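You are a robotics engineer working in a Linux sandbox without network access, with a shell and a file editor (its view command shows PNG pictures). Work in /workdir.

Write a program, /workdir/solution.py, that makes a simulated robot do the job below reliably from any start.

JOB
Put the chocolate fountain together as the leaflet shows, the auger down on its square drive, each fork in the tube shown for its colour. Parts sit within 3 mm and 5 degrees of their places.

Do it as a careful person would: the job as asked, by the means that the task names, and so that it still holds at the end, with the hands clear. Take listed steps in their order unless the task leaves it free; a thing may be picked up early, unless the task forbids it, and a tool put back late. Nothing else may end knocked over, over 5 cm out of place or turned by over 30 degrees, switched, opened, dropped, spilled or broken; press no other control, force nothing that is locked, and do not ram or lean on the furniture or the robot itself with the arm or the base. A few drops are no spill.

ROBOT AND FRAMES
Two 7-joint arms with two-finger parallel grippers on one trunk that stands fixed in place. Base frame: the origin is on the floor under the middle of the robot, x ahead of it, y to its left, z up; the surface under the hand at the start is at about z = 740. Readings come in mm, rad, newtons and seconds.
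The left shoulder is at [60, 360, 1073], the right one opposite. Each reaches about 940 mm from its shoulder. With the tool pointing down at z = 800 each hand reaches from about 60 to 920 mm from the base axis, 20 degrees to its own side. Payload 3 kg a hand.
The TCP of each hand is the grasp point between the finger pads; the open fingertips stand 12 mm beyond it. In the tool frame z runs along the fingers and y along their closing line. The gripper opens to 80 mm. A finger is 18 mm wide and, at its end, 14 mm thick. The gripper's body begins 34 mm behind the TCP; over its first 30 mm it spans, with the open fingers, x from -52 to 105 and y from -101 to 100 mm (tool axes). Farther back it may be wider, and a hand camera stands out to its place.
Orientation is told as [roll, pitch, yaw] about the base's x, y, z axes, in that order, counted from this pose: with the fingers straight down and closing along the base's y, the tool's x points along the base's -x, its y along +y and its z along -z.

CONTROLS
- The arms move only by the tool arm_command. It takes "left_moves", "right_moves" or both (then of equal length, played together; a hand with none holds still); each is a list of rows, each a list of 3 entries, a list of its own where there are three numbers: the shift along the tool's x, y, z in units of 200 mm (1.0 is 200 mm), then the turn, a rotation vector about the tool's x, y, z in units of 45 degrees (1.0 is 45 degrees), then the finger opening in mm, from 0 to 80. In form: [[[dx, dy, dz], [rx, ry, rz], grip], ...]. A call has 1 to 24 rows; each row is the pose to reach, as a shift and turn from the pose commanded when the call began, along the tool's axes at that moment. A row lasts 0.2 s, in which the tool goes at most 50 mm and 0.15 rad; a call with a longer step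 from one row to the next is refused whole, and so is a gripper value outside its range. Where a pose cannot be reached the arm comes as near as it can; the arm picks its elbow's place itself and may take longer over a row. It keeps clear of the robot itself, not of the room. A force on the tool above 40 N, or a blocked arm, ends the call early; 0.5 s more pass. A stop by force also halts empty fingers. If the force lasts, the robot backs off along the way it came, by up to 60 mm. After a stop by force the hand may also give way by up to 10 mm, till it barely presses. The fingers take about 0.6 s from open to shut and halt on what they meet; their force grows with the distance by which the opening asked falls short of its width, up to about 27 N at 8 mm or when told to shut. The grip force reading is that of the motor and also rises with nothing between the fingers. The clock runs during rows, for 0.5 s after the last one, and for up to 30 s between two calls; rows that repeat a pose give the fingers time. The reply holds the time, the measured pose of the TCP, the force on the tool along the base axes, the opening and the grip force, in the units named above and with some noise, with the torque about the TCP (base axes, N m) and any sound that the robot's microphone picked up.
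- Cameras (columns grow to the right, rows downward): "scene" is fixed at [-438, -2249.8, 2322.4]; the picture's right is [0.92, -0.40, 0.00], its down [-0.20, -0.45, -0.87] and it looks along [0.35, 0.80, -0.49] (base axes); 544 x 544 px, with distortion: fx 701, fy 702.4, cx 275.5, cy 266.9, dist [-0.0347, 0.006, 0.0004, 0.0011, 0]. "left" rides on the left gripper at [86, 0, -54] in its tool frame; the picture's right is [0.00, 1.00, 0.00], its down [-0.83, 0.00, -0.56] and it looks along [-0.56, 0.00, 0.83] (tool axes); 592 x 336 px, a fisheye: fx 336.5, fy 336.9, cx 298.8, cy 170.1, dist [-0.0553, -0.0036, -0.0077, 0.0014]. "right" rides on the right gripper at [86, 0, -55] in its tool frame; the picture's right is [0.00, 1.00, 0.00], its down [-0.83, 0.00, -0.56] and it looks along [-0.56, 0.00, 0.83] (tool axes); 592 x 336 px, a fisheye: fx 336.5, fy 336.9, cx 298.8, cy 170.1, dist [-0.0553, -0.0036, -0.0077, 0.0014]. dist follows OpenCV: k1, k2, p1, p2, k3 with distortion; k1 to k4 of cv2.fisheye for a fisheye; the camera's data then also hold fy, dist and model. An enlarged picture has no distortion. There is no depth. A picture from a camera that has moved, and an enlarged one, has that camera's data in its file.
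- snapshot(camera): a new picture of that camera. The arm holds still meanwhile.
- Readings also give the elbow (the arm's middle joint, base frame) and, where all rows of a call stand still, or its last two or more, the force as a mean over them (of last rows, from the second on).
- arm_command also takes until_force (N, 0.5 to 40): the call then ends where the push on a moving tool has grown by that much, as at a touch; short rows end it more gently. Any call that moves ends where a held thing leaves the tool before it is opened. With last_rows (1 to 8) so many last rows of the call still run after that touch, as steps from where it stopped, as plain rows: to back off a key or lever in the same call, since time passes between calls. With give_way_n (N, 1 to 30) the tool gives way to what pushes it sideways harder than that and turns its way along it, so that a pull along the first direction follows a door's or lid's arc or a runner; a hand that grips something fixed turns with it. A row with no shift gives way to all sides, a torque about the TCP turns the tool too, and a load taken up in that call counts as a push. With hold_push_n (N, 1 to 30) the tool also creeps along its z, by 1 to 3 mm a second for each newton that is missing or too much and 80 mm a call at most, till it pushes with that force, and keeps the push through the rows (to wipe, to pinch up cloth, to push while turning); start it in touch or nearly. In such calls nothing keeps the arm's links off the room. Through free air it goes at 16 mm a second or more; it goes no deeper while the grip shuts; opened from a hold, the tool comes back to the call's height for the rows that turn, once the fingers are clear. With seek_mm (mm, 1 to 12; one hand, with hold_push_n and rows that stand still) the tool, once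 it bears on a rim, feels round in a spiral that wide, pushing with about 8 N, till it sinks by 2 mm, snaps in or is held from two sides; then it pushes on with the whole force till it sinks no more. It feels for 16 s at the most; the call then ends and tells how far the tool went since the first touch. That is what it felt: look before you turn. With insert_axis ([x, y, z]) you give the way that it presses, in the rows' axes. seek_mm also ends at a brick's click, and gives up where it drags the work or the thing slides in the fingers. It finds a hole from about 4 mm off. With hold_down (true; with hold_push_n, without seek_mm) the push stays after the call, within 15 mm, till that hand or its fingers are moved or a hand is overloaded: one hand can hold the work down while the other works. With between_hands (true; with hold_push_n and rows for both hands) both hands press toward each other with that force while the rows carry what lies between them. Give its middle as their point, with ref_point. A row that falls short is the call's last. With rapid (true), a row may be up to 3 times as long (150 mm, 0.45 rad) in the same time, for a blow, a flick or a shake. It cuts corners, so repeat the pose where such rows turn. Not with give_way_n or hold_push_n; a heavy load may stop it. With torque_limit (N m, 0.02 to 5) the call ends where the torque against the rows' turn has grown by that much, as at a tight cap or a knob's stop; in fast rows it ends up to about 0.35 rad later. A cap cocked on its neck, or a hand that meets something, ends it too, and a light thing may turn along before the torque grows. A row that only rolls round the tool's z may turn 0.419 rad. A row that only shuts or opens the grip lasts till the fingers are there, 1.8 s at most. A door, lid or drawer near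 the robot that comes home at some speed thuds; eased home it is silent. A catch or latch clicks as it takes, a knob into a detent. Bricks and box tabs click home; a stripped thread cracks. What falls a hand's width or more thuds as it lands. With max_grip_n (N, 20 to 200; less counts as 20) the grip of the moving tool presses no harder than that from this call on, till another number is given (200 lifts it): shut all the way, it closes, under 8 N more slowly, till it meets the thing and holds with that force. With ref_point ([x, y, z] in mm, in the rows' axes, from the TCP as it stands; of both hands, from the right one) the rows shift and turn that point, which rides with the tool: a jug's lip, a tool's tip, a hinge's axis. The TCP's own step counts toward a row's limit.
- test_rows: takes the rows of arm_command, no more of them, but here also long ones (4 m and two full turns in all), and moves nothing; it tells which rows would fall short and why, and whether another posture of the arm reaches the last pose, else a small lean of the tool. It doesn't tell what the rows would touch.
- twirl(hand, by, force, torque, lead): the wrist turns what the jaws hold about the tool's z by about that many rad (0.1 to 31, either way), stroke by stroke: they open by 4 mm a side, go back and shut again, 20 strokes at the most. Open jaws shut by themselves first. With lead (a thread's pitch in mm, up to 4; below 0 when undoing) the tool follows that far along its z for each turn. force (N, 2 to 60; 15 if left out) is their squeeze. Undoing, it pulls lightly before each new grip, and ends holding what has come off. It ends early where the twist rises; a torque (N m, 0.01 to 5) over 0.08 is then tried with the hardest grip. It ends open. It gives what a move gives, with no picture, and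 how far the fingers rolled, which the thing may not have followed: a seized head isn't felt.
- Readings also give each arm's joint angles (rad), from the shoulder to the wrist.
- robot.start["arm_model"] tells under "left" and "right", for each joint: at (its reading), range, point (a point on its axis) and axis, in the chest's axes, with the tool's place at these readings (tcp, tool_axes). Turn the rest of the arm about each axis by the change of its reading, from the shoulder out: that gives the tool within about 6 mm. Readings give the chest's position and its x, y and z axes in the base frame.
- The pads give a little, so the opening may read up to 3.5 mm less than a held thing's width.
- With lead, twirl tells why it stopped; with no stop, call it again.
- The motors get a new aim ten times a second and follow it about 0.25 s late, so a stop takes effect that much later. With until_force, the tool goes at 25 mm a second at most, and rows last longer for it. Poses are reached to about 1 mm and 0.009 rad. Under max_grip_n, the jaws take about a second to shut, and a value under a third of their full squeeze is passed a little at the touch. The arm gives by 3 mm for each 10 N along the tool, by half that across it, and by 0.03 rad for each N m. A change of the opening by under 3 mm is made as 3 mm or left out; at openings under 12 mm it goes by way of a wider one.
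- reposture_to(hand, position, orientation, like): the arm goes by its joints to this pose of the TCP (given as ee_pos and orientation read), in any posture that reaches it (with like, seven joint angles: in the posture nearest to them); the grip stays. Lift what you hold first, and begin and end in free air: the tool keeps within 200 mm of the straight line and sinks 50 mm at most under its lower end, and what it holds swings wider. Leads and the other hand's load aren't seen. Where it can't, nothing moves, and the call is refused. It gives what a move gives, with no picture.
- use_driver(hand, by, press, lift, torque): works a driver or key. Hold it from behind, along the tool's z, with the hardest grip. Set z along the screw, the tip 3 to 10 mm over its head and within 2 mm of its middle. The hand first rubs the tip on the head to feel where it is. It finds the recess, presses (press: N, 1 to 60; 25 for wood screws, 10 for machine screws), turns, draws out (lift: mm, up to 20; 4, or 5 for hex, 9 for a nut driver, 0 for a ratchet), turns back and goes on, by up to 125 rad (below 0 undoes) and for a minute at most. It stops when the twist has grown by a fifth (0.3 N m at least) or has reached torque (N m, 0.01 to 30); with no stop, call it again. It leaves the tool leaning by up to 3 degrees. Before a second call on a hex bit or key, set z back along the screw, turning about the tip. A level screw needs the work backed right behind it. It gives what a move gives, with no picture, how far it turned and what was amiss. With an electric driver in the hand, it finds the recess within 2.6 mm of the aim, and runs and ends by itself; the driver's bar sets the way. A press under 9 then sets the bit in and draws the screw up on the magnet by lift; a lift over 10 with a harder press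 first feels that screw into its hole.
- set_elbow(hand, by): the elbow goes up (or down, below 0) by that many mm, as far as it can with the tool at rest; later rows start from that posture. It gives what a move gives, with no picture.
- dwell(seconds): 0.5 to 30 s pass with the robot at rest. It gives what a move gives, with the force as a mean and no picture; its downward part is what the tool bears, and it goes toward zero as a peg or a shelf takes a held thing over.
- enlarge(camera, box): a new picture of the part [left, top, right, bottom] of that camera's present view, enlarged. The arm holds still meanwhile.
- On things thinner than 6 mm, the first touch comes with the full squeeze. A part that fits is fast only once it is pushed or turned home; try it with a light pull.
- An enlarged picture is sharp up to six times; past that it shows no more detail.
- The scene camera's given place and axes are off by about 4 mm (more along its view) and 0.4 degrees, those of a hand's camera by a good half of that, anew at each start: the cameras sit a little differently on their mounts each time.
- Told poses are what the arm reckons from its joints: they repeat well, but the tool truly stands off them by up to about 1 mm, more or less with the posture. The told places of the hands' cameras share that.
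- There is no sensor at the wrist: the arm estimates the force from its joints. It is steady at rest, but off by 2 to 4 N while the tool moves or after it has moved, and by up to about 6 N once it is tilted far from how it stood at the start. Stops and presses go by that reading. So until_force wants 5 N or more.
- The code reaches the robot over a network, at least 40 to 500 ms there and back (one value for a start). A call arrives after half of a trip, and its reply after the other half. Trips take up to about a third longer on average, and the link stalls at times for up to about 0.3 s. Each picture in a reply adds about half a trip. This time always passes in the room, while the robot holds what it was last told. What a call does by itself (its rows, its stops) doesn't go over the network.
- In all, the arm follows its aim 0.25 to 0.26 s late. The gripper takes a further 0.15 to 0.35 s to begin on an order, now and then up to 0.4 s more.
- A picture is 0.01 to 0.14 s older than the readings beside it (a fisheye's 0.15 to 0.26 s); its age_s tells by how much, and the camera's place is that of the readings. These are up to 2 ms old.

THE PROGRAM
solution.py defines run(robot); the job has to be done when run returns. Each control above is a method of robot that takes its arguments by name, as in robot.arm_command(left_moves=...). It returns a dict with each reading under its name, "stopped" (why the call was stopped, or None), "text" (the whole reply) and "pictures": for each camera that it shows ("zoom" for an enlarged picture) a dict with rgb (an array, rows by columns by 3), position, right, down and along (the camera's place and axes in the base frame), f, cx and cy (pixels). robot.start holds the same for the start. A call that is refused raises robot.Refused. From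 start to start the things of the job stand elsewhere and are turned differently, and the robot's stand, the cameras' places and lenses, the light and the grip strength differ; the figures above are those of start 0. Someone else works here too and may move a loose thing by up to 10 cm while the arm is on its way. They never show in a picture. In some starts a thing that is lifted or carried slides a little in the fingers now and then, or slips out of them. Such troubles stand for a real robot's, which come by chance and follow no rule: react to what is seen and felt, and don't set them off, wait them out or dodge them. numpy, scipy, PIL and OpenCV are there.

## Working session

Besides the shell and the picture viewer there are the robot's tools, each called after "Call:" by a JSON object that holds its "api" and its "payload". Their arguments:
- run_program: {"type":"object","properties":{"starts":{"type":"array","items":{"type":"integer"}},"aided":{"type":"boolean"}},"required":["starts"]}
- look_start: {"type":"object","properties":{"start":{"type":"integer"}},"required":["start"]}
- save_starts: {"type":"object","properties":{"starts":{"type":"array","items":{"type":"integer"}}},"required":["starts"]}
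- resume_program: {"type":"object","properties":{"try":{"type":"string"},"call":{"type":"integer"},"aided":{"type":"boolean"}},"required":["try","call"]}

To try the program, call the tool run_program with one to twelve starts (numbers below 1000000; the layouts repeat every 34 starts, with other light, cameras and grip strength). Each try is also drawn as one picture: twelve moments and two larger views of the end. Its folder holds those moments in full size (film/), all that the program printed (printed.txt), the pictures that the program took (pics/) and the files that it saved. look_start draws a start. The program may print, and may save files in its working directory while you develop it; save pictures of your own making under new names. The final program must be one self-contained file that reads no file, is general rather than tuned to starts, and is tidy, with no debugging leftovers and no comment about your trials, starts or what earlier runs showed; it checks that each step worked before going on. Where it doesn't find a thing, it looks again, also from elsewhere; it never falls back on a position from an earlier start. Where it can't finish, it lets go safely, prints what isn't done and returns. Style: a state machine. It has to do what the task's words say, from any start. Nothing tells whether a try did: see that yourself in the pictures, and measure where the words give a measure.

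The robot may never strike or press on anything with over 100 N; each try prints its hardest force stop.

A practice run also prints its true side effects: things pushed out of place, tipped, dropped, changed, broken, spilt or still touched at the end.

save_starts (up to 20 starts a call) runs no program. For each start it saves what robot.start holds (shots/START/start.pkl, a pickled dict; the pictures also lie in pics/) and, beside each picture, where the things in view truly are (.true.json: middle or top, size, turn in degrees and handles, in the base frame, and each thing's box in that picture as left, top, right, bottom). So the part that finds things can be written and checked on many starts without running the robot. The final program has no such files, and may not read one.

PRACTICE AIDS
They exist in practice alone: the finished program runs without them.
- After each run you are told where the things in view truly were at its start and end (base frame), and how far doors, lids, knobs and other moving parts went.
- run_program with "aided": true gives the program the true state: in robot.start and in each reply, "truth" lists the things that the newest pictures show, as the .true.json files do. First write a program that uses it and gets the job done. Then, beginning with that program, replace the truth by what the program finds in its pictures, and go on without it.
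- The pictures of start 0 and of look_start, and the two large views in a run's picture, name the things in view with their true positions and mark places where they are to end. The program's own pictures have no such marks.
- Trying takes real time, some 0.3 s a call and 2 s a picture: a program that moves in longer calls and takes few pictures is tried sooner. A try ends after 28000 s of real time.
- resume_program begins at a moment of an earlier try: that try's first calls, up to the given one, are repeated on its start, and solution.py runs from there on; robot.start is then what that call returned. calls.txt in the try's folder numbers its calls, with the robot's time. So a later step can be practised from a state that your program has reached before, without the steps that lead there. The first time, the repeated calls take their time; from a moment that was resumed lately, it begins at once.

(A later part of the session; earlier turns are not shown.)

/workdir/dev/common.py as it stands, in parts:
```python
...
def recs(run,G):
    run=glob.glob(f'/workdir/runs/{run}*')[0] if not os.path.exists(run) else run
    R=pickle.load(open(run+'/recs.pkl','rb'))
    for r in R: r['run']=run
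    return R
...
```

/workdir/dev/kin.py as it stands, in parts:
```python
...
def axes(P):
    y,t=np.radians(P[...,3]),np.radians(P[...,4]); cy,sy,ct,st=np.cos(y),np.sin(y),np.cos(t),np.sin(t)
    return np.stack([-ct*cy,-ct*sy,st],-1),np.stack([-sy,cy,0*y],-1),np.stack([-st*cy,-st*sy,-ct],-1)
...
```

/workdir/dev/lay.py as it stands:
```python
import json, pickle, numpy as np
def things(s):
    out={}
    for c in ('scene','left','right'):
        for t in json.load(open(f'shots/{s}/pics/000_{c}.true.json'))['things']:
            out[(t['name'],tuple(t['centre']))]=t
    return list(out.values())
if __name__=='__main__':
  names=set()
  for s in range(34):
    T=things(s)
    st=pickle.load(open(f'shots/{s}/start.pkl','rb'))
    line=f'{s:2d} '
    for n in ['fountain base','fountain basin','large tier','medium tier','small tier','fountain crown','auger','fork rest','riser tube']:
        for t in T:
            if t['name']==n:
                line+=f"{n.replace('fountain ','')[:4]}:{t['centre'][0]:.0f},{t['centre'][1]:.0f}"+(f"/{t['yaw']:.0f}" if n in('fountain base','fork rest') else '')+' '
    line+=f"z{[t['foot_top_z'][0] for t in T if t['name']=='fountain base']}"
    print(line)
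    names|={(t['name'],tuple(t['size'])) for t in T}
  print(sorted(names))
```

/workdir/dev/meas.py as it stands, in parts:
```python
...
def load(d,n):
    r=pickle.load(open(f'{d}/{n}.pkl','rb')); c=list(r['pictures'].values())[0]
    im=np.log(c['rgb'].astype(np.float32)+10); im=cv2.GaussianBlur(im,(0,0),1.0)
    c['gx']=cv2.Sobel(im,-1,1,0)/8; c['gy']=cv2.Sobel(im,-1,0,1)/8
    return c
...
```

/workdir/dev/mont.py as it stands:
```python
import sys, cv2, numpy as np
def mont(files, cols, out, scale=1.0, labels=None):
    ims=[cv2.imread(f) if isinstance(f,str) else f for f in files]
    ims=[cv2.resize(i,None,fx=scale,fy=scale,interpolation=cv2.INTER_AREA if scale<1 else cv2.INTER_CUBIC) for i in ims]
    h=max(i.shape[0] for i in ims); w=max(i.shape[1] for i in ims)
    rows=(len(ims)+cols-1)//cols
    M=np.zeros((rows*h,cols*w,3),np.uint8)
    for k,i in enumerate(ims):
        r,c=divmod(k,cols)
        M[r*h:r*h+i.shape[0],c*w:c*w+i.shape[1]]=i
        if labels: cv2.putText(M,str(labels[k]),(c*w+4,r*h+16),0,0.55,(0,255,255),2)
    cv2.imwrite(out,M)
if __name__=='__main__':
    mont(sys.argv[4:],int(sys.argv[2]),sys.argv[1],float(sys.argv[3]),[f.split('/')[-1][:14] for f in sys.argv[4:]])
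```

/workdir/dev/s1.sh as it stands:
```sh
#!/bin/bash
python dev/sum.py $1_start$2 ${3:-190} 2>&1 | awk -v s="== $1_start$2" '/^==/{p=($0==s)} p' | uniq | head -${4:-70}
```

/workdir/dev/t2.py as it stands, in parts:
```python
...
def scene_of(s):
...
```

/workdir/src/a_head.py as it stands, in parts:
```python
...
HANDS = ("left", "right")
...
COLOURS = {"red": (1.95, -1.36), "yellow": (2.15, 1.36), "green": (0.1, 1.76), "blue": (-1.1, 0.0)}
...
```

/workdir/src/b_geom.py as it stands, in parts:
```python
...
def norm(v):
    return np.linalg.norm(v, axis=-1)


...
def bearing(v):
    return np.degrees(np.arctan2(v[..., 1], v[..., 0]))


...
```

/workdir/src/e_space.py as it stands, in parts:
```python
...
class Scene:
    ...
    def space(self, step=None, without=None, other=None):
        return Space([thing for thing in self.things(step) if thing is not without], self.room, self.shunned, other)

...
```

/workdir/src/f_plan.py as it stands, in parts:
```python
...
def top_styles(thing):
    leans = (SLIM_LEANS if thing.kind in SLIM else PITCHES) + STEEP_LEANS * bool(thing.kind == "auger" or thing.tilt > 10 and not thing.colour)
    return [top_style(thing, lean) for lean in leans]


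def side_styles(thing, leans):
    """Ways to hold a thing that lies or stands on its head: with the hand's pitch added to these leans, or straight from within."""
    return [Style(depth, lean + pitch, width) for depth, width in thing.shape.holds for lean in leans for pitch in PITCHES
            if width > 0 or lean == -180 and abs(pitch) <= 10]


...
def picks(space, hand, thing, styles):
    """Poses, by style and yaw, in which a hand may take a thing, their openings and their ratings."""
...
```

```bash
cd /workdir; dev/s1.sh 026 25 170 50; dev/s1.sh 026 26 170 50;  dev/s1.sh 026 27 170 50
```

```text
== 026_start25
[156 t258] take seat large tier left 22 pick[497. 472. 777. 45. 0.] drop[575.2 -48.8 898. -37.5 0. ]
   fit#179 large tier 0.72 d[-0.1 1.2 -5.3] up[ 0. -0.1] 2nd 0.72 ERR[ 0.2 -0.5 1.8] tilt0 seat
[348 t567] take seat auger left 23 pick[ 702.5 284.5 949.4 -105. 10. ] drop[ 576.3 -49.8 1040.4 -127.5 10. ]
   down#372 high 12.7 foot-off [-0.7 -0.5] yaw -128 F[0.6, -1.2, 2.6]
[390 t635] take seat crown right 13 pick[743. -54.5 773.6 -52.5 24. ] drop[ 575.5 -50.5 1042.6 30. 24. ]
   fit#414 crown 0.52 d[-0.8 -0.3 -4. ] up[1.5 2.2] 2nd 0.51 ERR[ 2. 0.7 -4.1] tilt3 seat
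   down#416 high -3.5 foot-off [0.9 0.8] yaw 30 F[-1.4, 1.8, 0.2]
   fit#418 crown 0.49 d[-0.6 -0.4 0.5] up[-1.9 -0.8] 2nd 0.37 ERR[ 2.7 2.3 -3.4] tilt1 seat
[433 t701] take plant green fork right 23 pick[ 595.1 -279. 766.4 180.1 0. ] drop[449.9 -73.4 899. 2.1 0. ]
   fit#439 green fork 0.74 d[-8.2 -0.2 0. ] up-179.9 ERR[-8.1 -0.3 -0.1] tilt90 take
   fit#454 green fork 0.78 d[ 0.3 0. -5.6] up[-0.2 0.1] 2nd 0.78 ERR[0.2 0.1 2.3] tilt0 hand_over
[481 t778] take aside red fork left 6 pick[ 554.2 -242.8 769.2 -172.5 42. ] drop[411.5 144.6 755.9 60. 42. ]
[515 t843] take plant red fork right 25 pick[391.1 109.3 753. 60. 0. ] drop[447.1 2.6 899. 2.1 0. ]
   fit#526 red fork 0.71 d[ 2.7 7.3 -0.2] up60.7 ERR[4.5 7.1 0.3] tilt90 take
   fit#545 red fork 0.81 d[ 0.2 0.1 -6.4] up[-0. -0.2] 2nd 0.80 ERR[ 0.7 -0.1 2. ] tilt0 hand_over
[573 t939] take aside blue fork right -7 pick[ 595. -206.8 769.3 -22.2 42. ] drop[369. 70.9 755.9 60. 42. ]
   fit#597 blue fork 0.79 d[-1.3 -2.3 0. ] up-119.1 2nd 0.77 ERR[-1.3 -1. -8.2] tilt90 put_aside
[602 t990] take plant blue fork left 14 pick[375.3 77.2 754.4 -75. 10. ] drop[ 451.3 -111.3 899. 2.1 0. ]
   fit#627 blue fork 0.71 d[0.4 0.1 5.6] up[-0.3 -0. ] 2nd 0.71 ERR[ 0.2 -0.4 0.7] tilt0 hand_over
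[660 t1083] take plant yellow fork right -9 pick[ 602.6 -170.5 769.1 -127.3 48. ] drop[448.5 -35.4 899. 2.1 0. ]
   STOP 674 stopped in row 1 (right hand): the force on the tool passed its limit at 40 N (the readings are from after the [[602.8, -168.7, 770.3]]
hand_over: the hands find no place to meet
   fit#685 yellow fork 0.83 d[-0.9 5.7 6.7] up90.0 2nd 0.81 ERR[-1.2 1. -8.7] tilt87 put_aside
   down#688 high -7.0 foot-off [-0.4 -0.3] yaw 90 F[-2.3, 3.1, 1.4]
    locate#724 yellow fork lead[ 386. -467.2 760. ] -> 0.78 [ 381.1 -472.1 747.2] tilt 91 ERR[ 0.1 -0.1 1.2] tilt90 cpu 5
[732 t1208] take plant yellow fork right 19 pick[ 381.3 -458.1 754.9 89. -15. ] drop[448.5 -35.4 899. 2.1 0. ]
   go#769 right [ 400. -400. 1150. 0. 0.] off 50.0 swivel -2 slack 89 q[-0.13, -0.57, 0.05, 2.35, 0.03, 1.35, -0.08]
plant: the right hand does not reach its place
   go#774 right [ 400. -400. 1150. 0. 0.] off 50.8 swivel -2 slack 89 q[-0.12, -0.56, 0.04, 2.35, 0.02, 1.35, -0.09]
plant: the right hand does not reach its place
   go#776 right [ 441.9 -385.1 1229.8 -0.1 0. ] off 50.9 swivel -2 slack 80 q[-0.12, -0.56, 0.04, 2.34, 0.02, 1.36, -0.09]
put_aside: the right hand finds no free way
   go#779 right [ 441.9 -384.9 1233.9 -0.1 0. ] off 37.9 swivel -2 slack 79 q[-0.12, -0.56, 0.04, 2.3, 0.02, 1.4, -0.09]
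   go#780 left [ 379.7 -264.5 1077.9 -74.8 1.2] off 13.5 swivel -11 slack 60 q[0.86, 0.53, 0.32, 1.36, -0.17, 1.3, -0.12]
   go#781 right [ 400. -400. 1195. 0. 0.] off 44.4 swivel -2 slack 82 q[-0.12, -0.56, 0.04, 2.3, 0.02, 1.4, -0.09]
   go#782 right [ 400. -400. 1150. 0. 0.] off 63.8 swivel -2 slack 89 q[-0.12, -0.56, 0.04, 2.3, 0.02, 1.4, -0.09]
put_aside: the right hand does not reach its place
   go#784 right [ 441.7 -384.8 1250.8 -0.1 0. ] off 42.7 swivel -2 slack 77 q[-0.12, -0.56, 0.04, 2.26, 0.02, 1.44, -0.08]
   go#785 left [ 380. -264.2 1094.2 -74.8 1.2] off 17.6 swivel -11 slack 55 q[0.86, 0.53, 0.32, 1.34, -0.17, 1.33, -0.12]
   go#786 right [ 400. -400. 1195. 0. 0.] off 45.6 swivel -2 slack 82 q[-0.12, -0.56, 0.04, 2.26, 0.02, 1.44, -0.08]
   go#787 right [ 400. -400. 1150. 0. 0.] off 72.6 swivel -2 slack 89 q[-0.12, -0.56, 0.04, 2.26, 0.02, 1.44, -0.08]
put_aside: the right hand does not reach its place
   go#789 right [ 441. -384.8 1262.9 -0.1 0. ] off 45.8 swivel -2 slack 75 q[-0.12, -0.56, 0.04, 2.24, 0.02, 1.46, -0.08]
   go#790 left [ 380.1 -263.9 1106.8 -74.8 1.2] off 20.9 swivel -11 slack 51 q[0.86, 0.52, 0.32, 1.31, -0.17, 1.35, -0.12]
   go#791 right [ 400. -400. 1195. 0. 0.] off 49.3 swivel -2 slack 82 q[-0.12, -0.56, 0.04, 2.24, 0.02, 1.46, -0.08]
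   go#792 right [ 400. -400. 1150. 0. 0.] off 80.3 swivel -2 slack 89 q[-0.12, -0.56, 0.04, 2.24, 0.02, 1.46, -0.08]
put_aside: the right hand does not reach its place
[792 t1308] give_up
   go#793 right [ 400. -400. 1195. 0. 0.] off 49.3 swivel -2 slack 82 q[-0.12, -0.56, 0.04, 2.24, 0.02, 1.46, -0.08]
== 026_start26
[333 t630] take seat auger left 12 pick[857. 368.5 950.9 -22.5 -42. ] drop[ 551.6 33.4 1041.9 -97.5 -42. ]
   fit#339 pot 0.10 d[13.6 3.7 0. ] up[0. 0.] ERR[13.6 5.2 0.5] tilt0 take
   down#362 high 13.3 foot-off [-0.3 1.6] yaw -98 F[0.3, 0.8, 2.2]
   down#368 high 12.2 foot-off [-0.3 1.3] yaw -142 F[0.3, 0.8, 2.4]
   down#371 high 1.2 foot-off [0.2 2.2] yaw -57 F[2.0, -0.6, 1.6]
   fit#375 auger 0.41 d[0.2 1.2 1.4] up[0. 0.] ERR[ 0.7 -0.8 1.9] tilt0 dyaw-9.2 check_seated
[379 t713] take seat crown left 19 pick[722. 61. 773.6 60. 24. ] drop[ 551.5 31. 1042.6 -37.5 24. ]
   STOP 392 stopped in row 8 (left hand): the held thing left the tool; the commanded pose is now the measured one [[664.1, 188.9, 953.2]]
    locate#426 crown lead[503. 250. 756.5] -> 0.60 [503.8 242.8 756.1] tilt 179 ERR[-0.2 -0.2 0.1] tilt180 cpu 5
[439 t834] take seat crown right 24 pick[503.6 242.7 772.6 39.5 -0.8] drop[ 551.1 32.8 1040. -30. 0. ]
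   STOP 463 stopped in row 11 (left hand): the arm was blocked; the commanded pose is now the measured one [[429.1, 119.5, 1121.6]]
hand_over: the left arm was stopped: stopped in row 11 (left hand): the arm was blocked; the commanded pose is now the measured one
   go#465 left [ 423. 174.1 1128.2 -83.7 -83.6] off 0.8 swivel -58 slack 55 q[1.23, -1.1, -1.06, 2.82, 0.9, 0.55, -1.96]
   fit#479 crown 0.41 d[ 0.4 0.2 -2.1] up[0.2 0. ] 2nd 0.40 ERR[ 0.5 -0. -0.5] tilt180 put_aside
[491 t946] take seat crown right 24 pick[ 480.3 -470. 773. -15. 10. ] drop[ 551.3 32.1 1040. -30. 0. ]
   STOP 513 stopped in row 12 (left hand): the arm was blocked (forearm on something outside); the commanded pose is now t [[426.5, 110.9, 1121.2]]
hand_over: the left arm was stopped: stopped in row 12 (left hand): the arm was blocked (forearm on something outside); the commanded pose is now the measured one
   STOP 515 stopped in row 2 (left hand): the arm was blocked (forearm on something outside); the commanded pose is now th [[422.6, 110.1, 1121.6]]
recover: the left arm was stopped: stopped in row 2 (left hand): the arm was blocked (forearm on something outside); the commanded pose is now the measured one
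   STOP 517 stopped in row 2 (left hand): the arm was blocked (forearm on something outside); the commanded pose is now th [[421.1, 109.8, 1122.2]]
recover: the left arm was stopped: stopped in row 2 (left hand): the arm was blocked (forearm on something outside); the commanded pose is now the measured one
   STOP 519 stopped in row 2 (left hand): the arm was blocked (forearm on something outside); the commanded pose is now th [[419.9, 109.7, 1122.8]]
recover: the left arm was stopped: stopped in row 2 (left hand): the arm was blocked (forearm on something outside); the commanded pose is now the measured one
   STOP 521 stopped in row 2 (left hand): the arm was blocked (forearm on something outside); the commanded pose is now th [[419.1, 110.2, 1122.4]]
recover: the left arm was stopped: stopped in row 2 (left hand): the arm was blocked (forearm on something outside); the commanded pose is now the measured one
   STOP 523 stopped in row 2 (left hand): the arm was blocked (forearm on something outside); the commanded pose is now th [[418.4, 110.5, 1122.0]]
recover: the left arm was stopped: stopped in row 2 (left hand): the arm was blocked (forearm on something outside); the commanded pose is now the measured one
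[523 t1006] give_up
   fit#535 crown 0.44 d[ 2.4 -0. -4. ] up[0.5 0.2] 2nd 0.43 ERR[ 1.8 -0.1 -3.9] tilt179 put_aside
not done: crown, red fork, yellow fork, green fork, blue fork
== 026_start27
[188 t353] take seat riser left 18 pick[ 801.5 8.5 801.1 -172.5 17. ] drop[518.9 77.1 958.1 -30. 17. ]
choose: there is no way to take the medium tier
    locate#255 medium tier lead[926. 569.5 757. ] -> 0.73 [927.3 569.4 758.1] tilt 1 ERR[-0.7 0.4 1.1] tilt0 cpu 6
choose: there is no way to take the medium tier
    locate#291 medium tier lead[926. 569.5 757. ] -> 0.73 [927.3 569.2 758.1] tilt 1 ERR[-0.7 0.2 1.1] tilt0 cpu 6
choose: there is no way to take the medium tier
    locate#326 medium tier lead[926. 569.5 757. ] -> 0.73 [927.3 569. 758. ] tilt 1 ERR[-0.7 0. 1. ] tilt0 cpu 5
choose: there is no way to take the medium tier
    locate#364 medium tier lead[926. 569.5 757. ] -> 0.73 [927.2 569.4 758.1] tilt 1 ERR[-0.8 0.4 1.1] tilt0 cpu 5
choose: there is no way to take the medium tier
    locate#400 medium tier lead[926. 569.5 757. ] -> 0.72 [927.1 569.4 757.9] tilt 1 ERR[-0.9 0.4 0.9] tilt0 cpu 6
choose: there is no way to take the medium tier
    locate#437 medium tier lead[926. 569.5 757. ] -> 0.73 [927.1 569.3 757.9] tilt 1 ERR[-0.9 0.3 0.9] tilt0 cpu 5
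choose: there is no way to take the medium tier
    locate#473 medium tier lead[926. 569.5 757. ] -> 0.72 [927.2 569.2 758. ] tilt 1 ERR[-0.8 0.2 1. ] tilt0 cpu 5
choose: there is no way to take the medium tier
[476 t920] give_up
not done: medium tier, riser, small tier, auger, crown, red fork, yellow fork, green fork, blue fork
```

View /workdir/runs/026_start24/film.png

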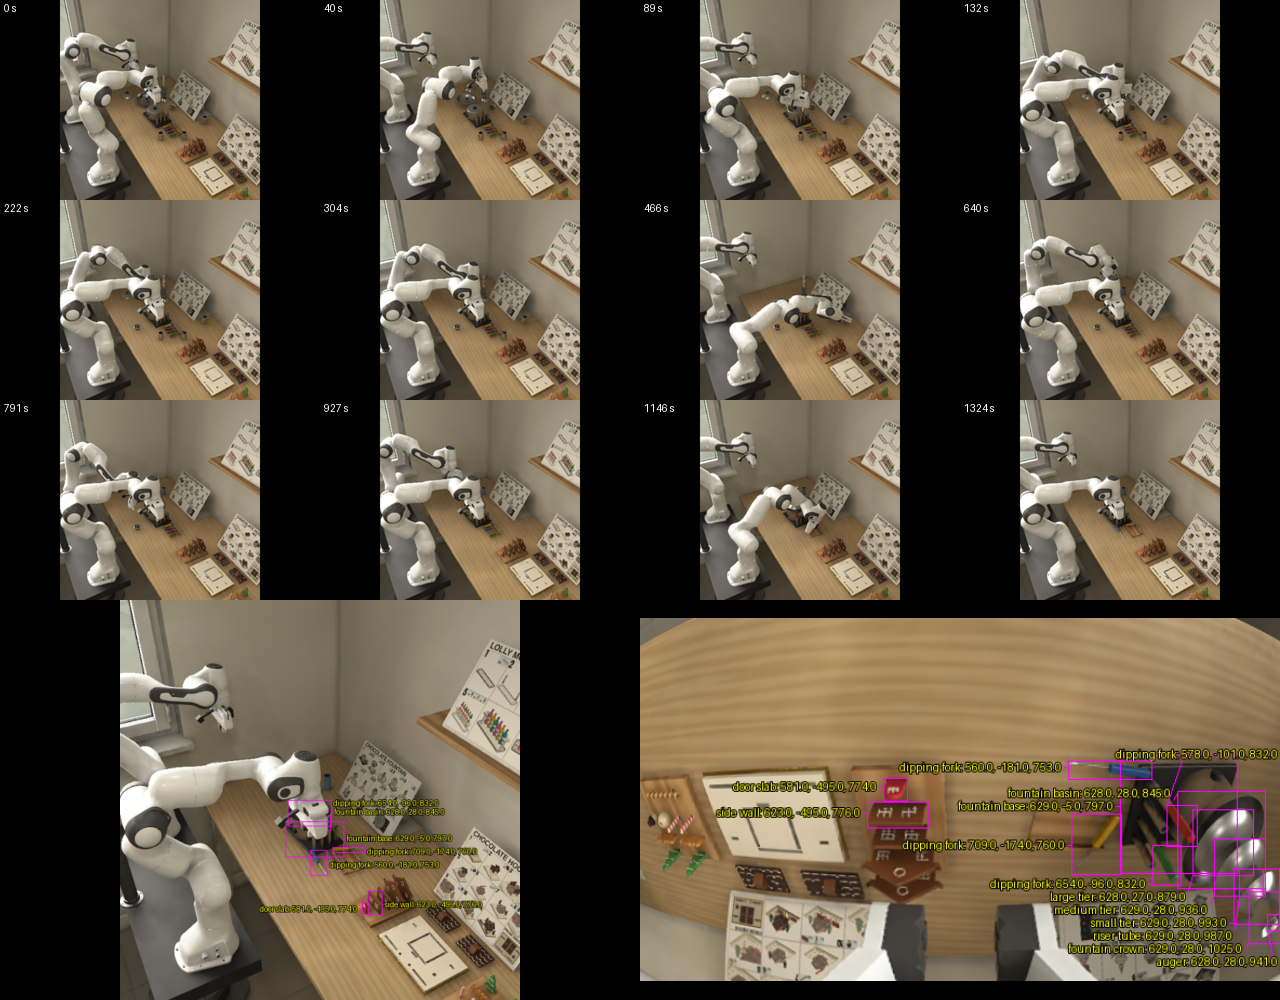

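```bash
cd /workdir; grep -n -A12 '^\[7[5-7][0-9] t[0-9]*\] hand_over' runs/026_start24/log.txt | cut -c1-210 | head -30; sed -n 768,780p runs/026_start24/calls.txt; grep -h mounts runs/026_start{16,24,25,26,27,18,1,2,8,23,30,32}/log.txt | sed 's/.*left/left/' ; grep -A8 '^\[4[45][0-9] t[0-9]*\] hand_over' runs/026_start26/log.txt | cut -c1-210; head -3 runs/026_start27/log.txt | cut -c1-300
```

```text
174:[772 t1194] hand_over
175-   STOP 777 stopped in row 10 (left hand): the arm was blocked (forearm on something outside); the commanded pose is now t [[490.5, 106.7, 1036.9]]
176-hand_over: the left arm was stopped: stopped in row 10 (left hand): the arm was blocked (forearm on something outside); the commanded pose is now the measured one
177-[777 t1206] recover
178-[777 t1206] relieve
179-   go#778 left [ 495.7   94.7 1063.9  -66.7  -54.2] off 0.5 swivel -47 slack 45 q[1.73, -0.78, -1.4, 2.67, -0.57, 0.01, -0.46]
180:[778 t1209] hand_over
181-   STOP 779 stopped in row 2 (left hand): the arm was blocked; the commanded pose is now the measured one [[495.7, 95.6, 1063.0]]
182-hand_over: the left arm was stopped: stopped in row 2 (left hand): the arm was blocked; the commanded pose is now the measured one
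183-[779 t1210] recover
184-[779 t1210] relieve
185-   go#780 left [ 500.6   83.6 1090.1  -67.2  -54.4] off 0.5 swivel -47 slack 45 q[1.73, -0.8, -1.34, 2.63, -0.55, 0.07, -0.44]
186-[780 t1211] put_aside
187-   fit#786 blue fork 0.77 d[ 2.8  6.6 -9.8] up59.9 2nd 0.74 ERR[ 3.2  7.3 -8.7] tilt90
188-   down#792 high -8.5 foot-off [-0.1  0.1] yaw 60 F[0.0, 1.2, 3.1]
189-[794 t1231] take plant blue fork left 23 pick[427.3 -38.  754.4  60.   10. ] drop[693.5 -92.9 899.   93.6   0. ]
190-   fit#797 blue fork 0.83 d[-2.7 -4.3 -0.1] up60.2 ERR[0.9 3.5 0.4] tilt90
191-[801 t1240] hand_over
192-   STOP 807 stopped in row 10 (left hand): the arm was blocked (forearm on something outside); the commanded pose is now t [[490.3, 105.1, 1038.0]]
768 1187.9 s arm_command
769 1188.7 s arm_command
770 1191.6 s arm_command
771 1192.8 s arm_command
772 1194.4 s arm_command
773 1196.0 s arm_command
774 1198.2 s arm_command
775 1200.8 s arm_command
776 1203.4 s arm_command
777 1206.5 s arm_command
778 1208.6 s arm_command
779 1209.7 s arm_command
780 1211.1 s arm_command
left 584.0 edge 282.0 far 1069.9999999999925
left 584.0 edge 282.0 far 1082.7999999999918
left 584.0 edge 250.0 far 1030.7999999999947
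left 636.0 edge 286.0 far 1072.3999999999924
left 680.0 edge 290.0 far 1084.3999999999917
left 580.0 edge 242.0 far 1019.5999999999954
left 584.0 edge 286.0 far 1064.3999999999928
left 588.0 edge 278.0 far 1061.999999999993
left 588.0 edge 282.0 far 1085.9999999999916
left 588.0 edge 262.0 far 1070.7999999999925
left 636.0 edge 262.0 far 1071.5999999999924
left 636.0 edge 250.0 far 1021.9999999999952
[454 t865] hand_over
   STOP 463 stopped in row 11 (left hand): the arm was blocked; the commanded pose is now the measured one [[429.1, 119.5, 1121.6]]
hand_over: the left arm was stopped: stopped in row 11 (left hand): the arm was blocked; the commanded pose is now the measured one
[463 t890] recover
   go#465 left [ 423.   174.1 1128.2  -83.7  -83.6] off 0.8 swivel -58 slack 55 q[1.23, -1.1, -1.06, 2.82, 0.9, 0.55, -1.96]
[465 t893] relieve
[466 t895] put_aside
   fit#479 crown 0.41 d[ 0.4  0.2 -2.1] up[0.2 0. ] 2nd 0.40 ERR[ 0.5 -0.  -0.5] tilt180
   down#481 high 1.5 foot-off [0.3 0. ] yaw -15 F[0.4, 1.0, 2.7]
[0 t0] survey
    (array([516.5,  76. ]), 131) basin[611 373] large[542 607] crown[704  68] riser[512 -92] riser[ 804 -140] riser[798   8] small[816 322] medium[920 564] red[ 592 -175] yellow[ 585 -103] green[ 595 -211] blue[ 590 -139] auger[828 444]
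[25 t38] read_leaflet
```

```bash
cd /workdir; cat dev/t2.py; cat dev/common.py; ls dev; grep -h "go#" runs/026_start{1,2,8,23,30,32}/log.txt | awk '{print $2,$0}' | cut -c1-170 | head -50
```

```text
from common import *
from lay import things
exec(src('abcdef'))
SH={9:(0,100),14:(0,50),22:(-50,50),26:(0,50),30:(0,50)}
class FakePlan(Plan):
    def __init__(s,low,high,step):
        s.low,s.step=np.array(low,float),step; s.grid=np.stack(np.meshgrid(*(np.arange(a,b,step) for a,b in zip(low,high)),indexing='ij'),-1)
def scene_of(s):
    TT=things(s); T=truth(TT); sh=np.array(SH.get(s,(0,0)))
    for t in TT:
        if t['name'] in('door slab','side wall','gable wall'): sh=np.array(t['centre'][:2])-[{'d':581,'s':623,'g':707}[t['name'][0]],-495]
    if abs(sh[0])>60: sh[0]=0
    R=Room.__new__(Room); R.plan=FakePlan((190,-580),(1160,800),4.); x,y=np.moveaxis(R.plan.grid,-1,0)
    R.leaflet=np.array([875+sh[0],30+sh[1]]); R.far=R.leaflet[0]+193; R.left=585+sh[1]
    R.strange=spread((abs(x-670-sh[0])<90)&(y<-430+sh[1]),4.); R.inland=spread((x<325)|(y>575+sh[1])|(x>R.far),4.); R.edge=325
    S=Scene(); S.room=R; b=T['base'][0]; S.base=Thing('base',np.r_[b[:2],840],turned(b[3])); S.pot=Thing('pot',np.r_[T['auger'][0][:2],815])
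    S.loose=[Thing(k,np.r_[t[:2],740+KINDS[k].height+8*(k=='auger')]) for k in('basin','riser','large','medium','small','crown','auger') for t in T[k]]
    S.order=('blue','green','yellow','red'); S.rest=T['rest'][0][:2] if 'rest' in T else np.array([0,0.])
    for f,c in zip(T.get('fork',[]),np.random.default_rng(s).permutation(list(COLOURS))): S.loose.append(lying_fork(str(c),f[:3]-37*heading(f[3]+90),f[3]+90,20))
    return S
def fmt(e): return f"{(e.thing.colour or e.thing.kind)[:3]}{'*' if e.purpose=='aside' else ''}{e.hand[0].upper()}{e.pick[4]:.0f}:{e.score:.0f}"
if __name__=='__main__':
  for s in map(int,sys.argv[1:]):
    S=scene_of(s); moved=Counter(); line=f'{s:2d} n{[len(plan_sights(S,h)) for h in HANDS]}'; t0=time.time()
    while S.built<9:
        e=next_part(S,moved)
        if e.purpose=='aside' or e.score<12: line+=' '+fmt(e)
        if e.purpose=='aside': moved[e.thing.name]+=1; S.lose(e.thing); S.loose.append(e.target)
        else: S.lose(e.thing); S.built+=1
    line+=f' ({time.time()-t0:.0f}s) |'; t0=time.time()
    while S.loose:
        e=next_fork(S,moved); line+=' '+fmt(e); k=wrap(e.pick[3]-bearing(e.thing.up),180)
        if abs(k)>1: line+=f'k{k:.0f}'
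        if e.purpose=='aside': moved[e.thing.name]+=1; S.lose(e.thing); S.loose.append(e.target)
        else:
            S.lose(e.thing); load=squared(e.thing,e.pick).into(e.pick[:3],tool_axes(e.pick))
            try: g,t=plan_meeting(S,e.hand,load,top_style(load,e.drop[4])); line+=f'@{g[0]:.0f},{g[1]:.0f},{g[2]-740:.0f}'
            except Trouble: line+='!MEET'
            a=wrap(e.drop[3]-bearing(S.base.axes[:,0])-180)
            if e.drop[4] or abs(a)>1: line+=f'/t{e.drop[4]:.0f},{a:.0f}'
            S.planted.append(e.thing.colour)
    print(line,f'({time.time()-t0:.0f}s)',flush=True)
import sys,pickle,glob,time,os; sys.path.insert(0,'/workdir/dev')
from mont import mont
import numpy as np,cv2
def src(names=None):
    return ''.join(open(f).read() for f in sorted(glob.glob('/workdir/src/*.py')) if names is None or os.path.basename(f)[0] in names)
NAMES={'fountain base':'base','fountain basin':'basin','riser tube':'riser','large tier':'large','medium tier':'medium','small tier':'small','fountain crown':'crown','auger':'auger','narrow pot':'pot','dipping fork':'fork','fork rest':'rest','leaflet':'leaflet'}
def truth(T):
    out={}
    for t in T:
        k=NAMES.get(t['name'])
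        if k is None: continue
        c=np.array(t['centre'],float)
        if k=='base': c[:2]-=32*np.array([np.cos(np.radians(t['yaw'])),np.sin(np.radians(t['yaw']))])
        out.setdefault(k,[]).append(np.r_[c,t['yaw']])
    return out
def overlay(view,wire,origin,axes,flip=True,im=None,col=(0,0,255)):
    im=np.ascontiguousarray(view.rgb[...,::-1]).copy() if im is None else im
    for p in view.project(origin+wire[0]@axes.T):
        if np.abs(p).max()<5000: cv2.circle(im,(int(p[0]*8),int(p[1]*8)),9,col,-1,cv2.LINE_AA,3)
    return np.ascontiguousarray(im[::-1,::-1]) if flip else im
def load_view(View,f,opening=80):
    r=pickle.load(open(f,'rb')); c=list(r['pictures'].values())[0]
    A=np.array([c[k] for k in('right','down','along')]).T
    M=np.array([[0,1,0],[-0.827,0,-0.5623],[-0.5623,0,0.827]]).T
    R=A@M.T; tcp=np.array(c['position'])-R@[86,0,-54.5]
    return View(c,tcp,R,opening,np.zeros(6))
def recs(run,G):
    run=glob.glob(f'/workdir/runs/{run}*')[0] if not os.path.exists(run) else run
    R=pickle.load(open(run+'/recs.pkl','rb'))
    for r in R: r['run']=run
    return R
def view_of(r,G,mount=None):
    f=pic_file(r['run'],r['n'])
    p=dict(r['pic'],rgb=cv2.imread(f)[...,::-1].copy())
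    return G['View'](p,r['tcp'],r['tool'],r['opening'],p['mount'] if mount is None else mount)
def draw(v,th,col=(0,0,255),im=None):
    im=np.ascontiguousarray(v.rgb[...,::-1]).copy() if im is None else im
    for p in v.project(th.wire(v.place)[0]):
        if np.abs(p).max()<5000: cv2.circle(im,(int(p[0]*8),int(p[1]*8)),8,col,-1,cv2.LINE_AA,3)
    return im
_PM={}
def pic_file(run,n):
    if run not in _PM:
        ns=[int(l.split()[0]) for l in open(run+'/calls.txt') if 'enlarge' in l or 'snapshot' in l]
        fs=sorted((f for f in glob.glob(run+'/pics/*.png') if not os.path.basename(f).startswith('000')),key=lambda f:int(os.path.basename(f).split('_')[0]))
        _PM[run]=dict(zip(ns,fs))
    return _PM[run][n]
b1.py
b2.py
b3.py
build.sh
common.py
e1.py
e10.py
e11.py
e12.py
e13.py
e14.py
e15.py
e16.py
e17.py
e18.py
e2.py
e3.py
e4.py
e5.py
e6.py
e7.py
e8.py
e9.py
ed.py
kin.py
lay.py
lib0.py
lib1.py
m2.py
m3.py
meas.py
mont.py
mos.py
ov.py
p1.py
p2.py
p3.py
p4.py
p5.py
p6.py
s1.sh
show.py
sum.py
t1.py
t2.py
t3.py
t4.py
t5.py
t6.py
t7.py
t8.py
t9.py
v1.py
v10.py
v2.py
v3.py
v4.py
v5.py
v6.py
v7.py
v8.py
v9.py
w1.py
w2.py
w3.py
w4.py
w5.py
w6.py
w7.py
w8.py
w9.py
wrap.py
x1.py
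x2.py
x3.py
x4.py
x5.py
right    go#308 right [ 827.5 -201.9  939.4  147.2   24.1] off 1.2 swivel -21 slack 70 q[0.58, 0.8, -0.45, 1.4, -0.01, 0.72, -2.26]
right    go#649 right [ 400. -400. 1150.    0.    0.] off 0.9 swivel -40 slack 89 q[-1.02, -0.92, 0.66, 2.47, 0.51, 1.49, -0.63]
left    go#343 left [ 856.5  285.7 1036.8    7.5  -42. ] off 1.3 swivel 30 slack 16 q[0.66, 0.69, -0.65, 1.61, 0.49, 0.28, -0.02]
left    go#356 left [ 741.7  265.1 1048.6  -40.1  -42.1] off 0.6 swivel -33 slack 36 q[-0.96, 0.55, 1.14, 2.05, -0.09, 0.25, -0.66]
left    go#357 left [ 671.1  182.6 1159.2  -68.8  -42.2] off 0.8 swivel -42 slack 90 q[-1.24, 0.63, 1.62, 1.98, -0.07, 0.71, -0.92]
left    go#479 left [ 400.  400. 1150.    0.    0.] off 1.3 swivel -22 slack 89 q[0.42, -0.76, -0.42, 2.49, -0.29, 1.39, 0.17]
right    go#646 right [ 270. -400. 1250.    0.    0.] off 0.8 swivel -69 slack 64 q[-1.41, -1.33, 0.44, 2.37, 0.47, 2.04, -1.07]
right    go#440 right [ 937.6 -239.5  803.5 -157.3   48. ] off 0.7 swivel -36 slack 8 q[0.38, 1.43, -0.5, 0.77, 1.46, 0.39, 2.01]
right    go#441 right [ 937.6 -239.6  847.8 -157.2   47.9] off 1.3 swivel -32 slack 8 q[0.41, 1.3, -0.5, 0.9, 1.44, 0.42, 2.01]
left    go#684 left [ 450.  -270.   940.  -135.   -73.2] off 1.6 swivel -39 slack 63 q[0.25, 1.03, 0.78, 1.39, 0.72, 1.09, -2.03]
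left    go#589 left [ 530.7 -253.   905.1 -135.   -66. ] off 0.8 swivel -49 slack 19 q[0.25, 1.25, 0.84, 1.05, 0.38, 1.2, -1.87]
left    go#485 left [ 450.  -270.   940.  -135.   -80.2] off 0.8 swivel -34 slack 60 q[0.3, 1.04, 0.68, 1.36, 0.91, 1.19, -2.13]
left    go#662 left [ 400.  400. 1150.    0.    0.] off 1.1 swivel -25 slack 89 q[0.49, -0.79, -0.47, 2.49, -0.33, 1.4, 0.22]
```

```bash
cd /workdir; cat > dev/t10.py <<'E'
from t2 import *
for s in map(int,sys.argv[1:]):
    S=scene_of(s); forks=sorted([t for t in S.loose if t.kind=='fork'],key=lambda t:norm((t.middle-S.base.top)[:2])); line=f'{s:2d} base{S.base.top[:2].round()} {bearing(S.base.axes[:,0]):.0f}'
    parts=[t for t in S.loose if t.kind!='fork']
    for f in forks:
        out=[]
        for mode in range(3):
            S.built=0 if mode==0 else 9; S.loose=(parts if mode==0 else [])+forks; S.planted=[c for c in COLOURS if c!=f.colour] if mode==2 else []
            if mode==2: S.loose=[f]
            st=top_styles(f)+side_styles(f,(-90,90,-180))
            out.append('/'.join(f'{picks(S.space(),h,f,st)[2].max():.0f}' for h in HANDS))
        line+=' | '+' '.join(out)
    print(line,flush=True)
E
(python dev/t10.py $(seq 0 16) > /tmp/a.txt &  python dev/t10.py $(seq 17 33) > /tmp/b.txt; wait); cat /tmp/a.txt /tmp/b.txt
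```

```text
 0 base[664. -41.] 172 | 21/21 16/10 17/14 | 19/24 21/21 21/24 | -2/24 13/25 15/25 | -12/24 -6/24 8/24
 1 base[607. -30.] 90 | 17/24 -38/16 -38/17 | 15/25 -14/23 -14/23 | 19/23 -1/23 5/25 | 20/23 13/23 16/25
 2 base[589.  41.] -100 | 2/11 2/11 10/18 | 9/12 11/12 18/20 | 18/25 18/25 19/25 | -0/25 7/25 14/25
 3 base[590. -17.] 112 | 4/20 -8/15 -5/15 | 15/25 -4/23 10/23 | 21/24 13/25 17/25 | 15/16 18/25 18/25
 4 base[601.  29.] -106 | -2/9 -2/9 10/17 | 7/14 7/14 16/20 | 22/25 22/25 22/25 | 20/25 20/25 20/25
 5 base[521.  62.] -160 | 25/25 23/24 23/24 | 25/25 25/25 25/25 | 23/25 25/25 25/25 | 5/19 25/25 25/25
 6 base[571.  25.] -16 | 19/17 9/9 12/19 | 21/24 22/24 22/25 | 19/25 22/25 22/25 | 18/25 20/25 20/25
 7 base[446.  64.] -152 | 25/25 -2/25 -2/25 | 25/25 1/25 1/25 | 22/25 1/25 1/25 | 21/25 -5/25 3/25
 8 base[647.  53.] -97 | 24/24 24/24 24/24 | 24/25 24/25 24/25 | 24/25 24/25 24/25 | 9/25 9/25 16/25
 9 base[590. 114.] -161 | 19/16 19/16 20/16 | 20/15 20/14 21/22 | 24/25 24/25 24/25 | 24/24 24/25 24/25
10 base[580.  -7.] -169 | 21/25 -4/23 -4/23 | 22/25 7/25 15/25 | 11/23 20/25 20/25 | 2/20 21/25 21/25
11 base[665.  38.] 180 | 24/25 24/25 24/25 | 24/24 24/24 24/25 | 22/18 24/24 24/25 | 16/9 17/24 19/25
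12 base[563.  85.] -115 | 24/20 24/20 24/20 | 24/24 24/24 24/24 | 23/22 23/22 24/24 | 23/22 23/22 24/24
13 base[572.  11.] 169 | 23/23 20/12 22/22 | 23/23 23/23 24/25 | 18/23 18/23 20/25 | 2/23 2/23 14/25
14 base[575.  92.] -174 | 24/25 24/25 24/25 | 24/25 24/25 24/25 | 20/25 20/25 20/25 | 4/25 4/25 14/25
15 base[522.  23.] -18 | 12/25 5/25 -6/25 | -2/25 6/25 6/25 | -20/24 13/25 13/25 | -32/23 -1/25 -1/25
16 base[640.  29.] -88 | -13/10 -13/10 -11/14 | -8/10 -8/10 -4/19 | 8/20 17/23 17/25 | 4/16 12/23 15/25
17 base[549.  -6.] -21 | -4/15 -5/15 -3/21 | -11/22 10/22 15/22 | -3/25 16/25 16/25 | -8/25 3/25 10/25
18 base[547.  -9.] -19 | 12/13 8/-3 16/11 | 23/25 23/25 23/25 | 18/25 18/25 19/25 | 8/25 8/25 12/25
19 base[589.  12.] 90 | 21/25 -30/9 -30/13 | 20/25 -19/25 -19/25 | 15/25 -17/25 -17/25 | -3/16 -35/25 -35/25
20 base[570.  22.] -96 | 1/20 1/20 1/21 | -2/20 -2/20 8/22 | 7/17 17/25 19/25 | -5/8 16/25 16/25
21 base[519.  42.] -162 | 24/25 24/25 24/25 | 24/25 24/25 24/25 | 20/25 20/25 20/25 | -1/8 -1/8 12/17
22 base[533.  50.] -169 | 24/24 24/24 24/25 | 20/24 20/24 21/25 | -1/25 -1/25 14/25 | -9/25 -9/25 4/25
23 base[634.  33.] -179 | 24/25 22/15 22/19 | 24/25 24/25 24/25 | 10/24 16/25 18/25 | 1/23 1/25 12/25
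24 base[627.  27.] -87 | -4/-7 -4/-6 -3/8 | -14/-3 -14/-3 10/15 | 9/18 13/22 16/22 | -2/22 18/25 18/25
25 base[573. -47.] -178 | -4/-7 -10/-10 -7/-1 | -3/3 -12/-3 13/12 | 19/22 12/10 17/18 | 21/25 21/25 21/25
26 base[551.  34.] 150 | 18/18 8/13 17/17 | 25/25 20/22 22/22 | 25/23 25/23 25/23 | 25/23 25/23 25/23
27 base[519.  78.] 132 | 24/24 25/25 25/25 | 25/25 25/25 25/25 | 25/25 25/25 25/25 | 12/17 12/17 17/21
28 base[652.  30.] -83 | 22/17 22/17 22/22 | 22/22 22/22 23/23 | 20/15 24/25 24/25 | 19/10 22/25 22/25
29 base[493.  22.] 5 | 22/22 22/22 24/25 | 22/22 22/22 24/25 | 23/25 23/25 23/25 | 19/25 19/25 19/25
30 base[642.  87.] -92 | -3/-8 -3/-8 3/6 | -6/-10 -6/-10 13/14 | 20/17 20/23 22/23 | 17/12 22/25 22/25
31 base[598. -35.] 1 | 1/16 -9/2 -8/14 | 9/25 0/25 2/25 | 14/25 14/25 14/25 | -4/16 -4/16 -4/19
32 base[579.  68.] -96 | 24/24 24/24 24/24 | 24/23 24/23 24/24 | 24/23 24/23 24/24 | 24/24 24/24 24/24
33 base[488.  29.] 46 | 25/25 25/25 25/25 | 25/25 25/25 25/25 | 25/25 25/25 25/25 | 25/25 25/25 25/25
```

```bash
cd /workdir; sed -n '/inspect_forks/,/\[772/p' runs/026_start24/log.txt | cut -c1-170; head -2 runs/026_start24/log.txt | cut -c1-300; python - <<'E'
import pickle
R=pickle.load(open('runs/026_start24/recs.pkl','rb'))
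last=None
for r in R:
    if r['n']>520:
        s=sorted((t['centre'],t['yaw']) for t in r['pic']['truth'] if 'fork' in t['name'] and t['centre'][2]<770)
        if s!=last: print(r['n'],r['state'],s)
        last=s
E
```

```text
[531 t817] inspect_forks
   fit#539 red fork 0.84 d[ 0.3  0.6 -0.1] up177.7 2nd 0.59 ERR[-0.8  0.5 -0.1] tilt90
   fit#541 yellow fork 0.84 d[ 1.   1.3 -0.1] up177.6 2nd 0.59 ERR[-0.4  0.2 -0.1] tilt90
   fit#543 green fork 0.82 d[ 1.3  1.9 -0.1] up177.9 2nd 0.57 ERR[-0.   0.5 -0.1] tilt90
   fit#545 blue fork 0.85 d[ 1.4  1.6 -0.2] up177.7 2nd 0.61 ERR[-0.6  0.4 -0.2] tilt90
[545 t834] take plant red fork right 14 pick[ 658.2 -233.9  766.4  177.7    0. ] drop[ 579.7 -100.1  899.    53.6    0. ]
   fit#554 red fork 0.77 d[-0.6  0.3 -0.2] up177.6 ERR[-1.4  0.7 -0.3] tilt90
[558 t854] hand_over
   fit#568 red fork 0.77 d[ 1.1 -1.4 -1.5] up[ 0.4 -0.9] 2nd 0.77 ERR[-0.3  0.4 -0.9] tilt0
   fit#568 red fork 0.77 d[-0.6 -1.2 -0.3] up[ 0.3 -0.7] 2nd 0.76 ERR[-0.3  0.4 -0.7] tilt0
[578 t883] plant
   fit#592 red fork 0.88 d[-0.5  1.1  1.1] up[-0.  -0.1] 2nd 0.88 ERR[-0.4  2.2  0.8] tilt1
   fit#595 tube 0.85 d[-1.5  0.8  0. ] up[0. 0.] ERR[1.3 2.6 0. ] tilt0
   down#600 high 0.8 foot-off [0.1 0.3] yaw 54 F[0.9, 0.2, 2.2]
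[600 t918] check_seated
   fit#604 red fork 0.87 d[-0.9 -1.1  2.9] up[0. 0.] ERR[-0.7  0.6  2.9] tilt0
[604 t922] take plant green fork right 13 pick[ 649.  -269.7  766.4  177.9    0. ] drop[ 655.6  -95.3  899.  -216.4    0. ]
   go#607 left [ 400.  400. 1150.    0.    0.] off 1.5 swivel -23 slack 89 q[0.44, -0.77, -0.43, 2.49, -0.3, 1.39, 0.19]
   fit#616 green fork 0.75 d[-4.   0.7 -0.1] up177.6 ERR[-4.   0.8 -0.2] tilt90
[621 t953] hand_over
   fit#631 green fork 0.73 d[ 1.  -0.5 -4. ] up[ 0.3 -0.8] 2nd 0.71 ERR[ 0.6  1.  -0.2] tilt0
   fit#633 green fork 0.75 d[-0.  -0.1  1.1] up[ 0.3 -0.6] 2nd 0.71 ERR[ 1.2 -0.6 -0.8] tilt0
[641 t982] plant
   fit#656 green fork 0.80 d[-0.5  0.8  1.3] up[0.1 0.4] 2nd 0.78 ERR[-1.5  1.8  1.2] tilt1
   fit#659 tube 0.87 d[-2.5  0.2  0. ] up[0. 0.] ERR[0.2 2.8 0. ] tilt0
   down#664 high 0.9 foot-off [-1.  -0.3] yaw -216 F[0.4, 1.4, 2.2]
[664 t1019] check_seated
   fit#668 green fork 0.80 d[ 1.3 -1.   3. ] up[0. 0.] ERR[ 0.4 -0.1  3. ] tilt0
[668 t1023] take plant yellow fork left -6 pick[ 604.7 -159.9  768.2 -159.9   60. ] drop[617.7 -97.7 901.9  33.6 -30. ]
   fit#676 yellow fork 0.79 d[ 1.   0.4 -0.1] up178.2 ERR[ 0.6  1.3 -0.2] tilt90
take: the fingers have not caught the yellow fork
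[684 t1049] recover
[686 t1051] resurvey
    leads [[707, -175, 760], [694, 29, 860], [596, 86, 860], [596, -27, 860]]
[718 t1095] search
    locate#723 yellow fork lead[ 707.1 -174.9  760. ] -> 0.74 [ 705.7 -174.2  760.5] tilt 90 ERR[-1.3  0.8  0.5] tilt90 cpu 6
[731 t1125] take aside blue fork right 9 pick[ 631.5 -196.9  768.9  -47.3   24. ] drop[420.   -8.  755.6 -90.   24. ]
   fit#736 blue fork 0.58 d[ 7.1  2.2 -0. ] up175.8 ERR[-10.6   0.2  -0.2] tilt90
[743 t1149] put_aside
   fit#749 blue fork 0.37 d[ -1.4 -21.7  -6.1] up90.3 2nd 0.20 ERR[-1.4 -1.8  4.5] tilt91
   down#751 high -0.6 foot-off [-0.2 -0. ] yaw -90 F[-3.3, -1.5, 2.7]
[753 t1164] take plant blue fork left 18 pick[419.7 -36.1 754.4  67.5  10. ] drop[693.5 -92.9 899.   93.6   0. ]
   fit#765 blue fork 0.80 d[  0.9 -16.3  -0.2] up90.0 ERR[-1.3  2.7  0.3] tilt90
[772 t1194] hand_over
[0 t0] survey
    (array([627.5,  28. ]), -86) basin[659 254] large[534 446] crown[818  42] riser[ 532 -254] riser[ 695 -341] riser[ 952 -266] small[824 196] medium[785 436] red[ 601 -234] yellow[ 604 -162] green[ 600 -270] blue[ 602 -198] auger[864 290]
524 seat [([661.0, -217.0, 749.0], -92.0), ([671.0, -271.0, 760.0], -92.0), ([673.0, -235.0, 760.0], -92.0), ([674.0, -199.0, 760.0], -92.0), ([675.0, -163.0, 760.0], -92.0)]
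568 hand_over [([661.0, -217.0, 749.0], -92.0), ([671.0, -271.0, 760.0], -92.0), ([674.0, -199.0, 760.0], -92.0), ([675.0, -163.0, 760.0], -92.0)]
631 hand_over [([661.0, -217.0, 749.0], -92.0), ([674.0, -199.0, 760.0], -92.0), ([675.0, -163.0, 760.0], -92.0)]
736 take [([673.0, -218.0, 749.0], -95.0), ([691.0, -199.0, 760.0], -94.0), ([707.0, -175.0, 760.0], -112.0)]
749 put_aside [([675.0, -217.0, 749.0], -95.0), ([709.0, -174.0, 760.0], -113.0)]
765 take [([422.0, -69.0, 746.0], 180.0), ([675.0, -217.0, 749.0], -95.0), ([709.0, -174.0, 760.0], -113.0)]
786 put_aside [([675.0, -217.0, 749.0], -95.0), ([709.0, -174.0, 760.0], -113.0)]
797 take [([417.0, -58.0, 746.0], 150.0), ([675.0, -217.0, 749.0], -95.0), ([709.0, -174.0, 760.0], -113.0)]
818 put_aside [([675.0, -217.0, 749.0], -95.0), ([709.0, -174.0, 760.0], -113.0)]
829 take [([418.0, -54.0, 746.0], 150.0), ([675.0, -217.0, 749.0], -95.0), ([709.0, -174.0, 760.0], -113.0)]
```

```bash
cd /workdir; cat dev/ov.py; python dev/ov.py 026_start24 3 0.75 539 541 676; cp v/a.png v/b.png
```

```text
from common import *
exec(src('abc'))
R=recs(sys.argv[1],globals()); ims=[]; ns=list(map(int,sys.argv[4:]))
for n in ns:
    Q=[r for r in R if r['n']==n]
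    if not Q: ims.append(np.ascontiguousarray(cv2.imread(pic_file(R[0]['run'],n))[::-1,::-1])); continue
    v=view_of(Q[0],globals()); im=None
    for r in Q: im=draw(v,Thing(*r['found']),im=im)
    ims.append(np.ascontiguousarray(im[::-1,::-1]))
mont(ims,int(sys.argv[2]),'v/a.png',float(sys.argv[3]),ns)
```

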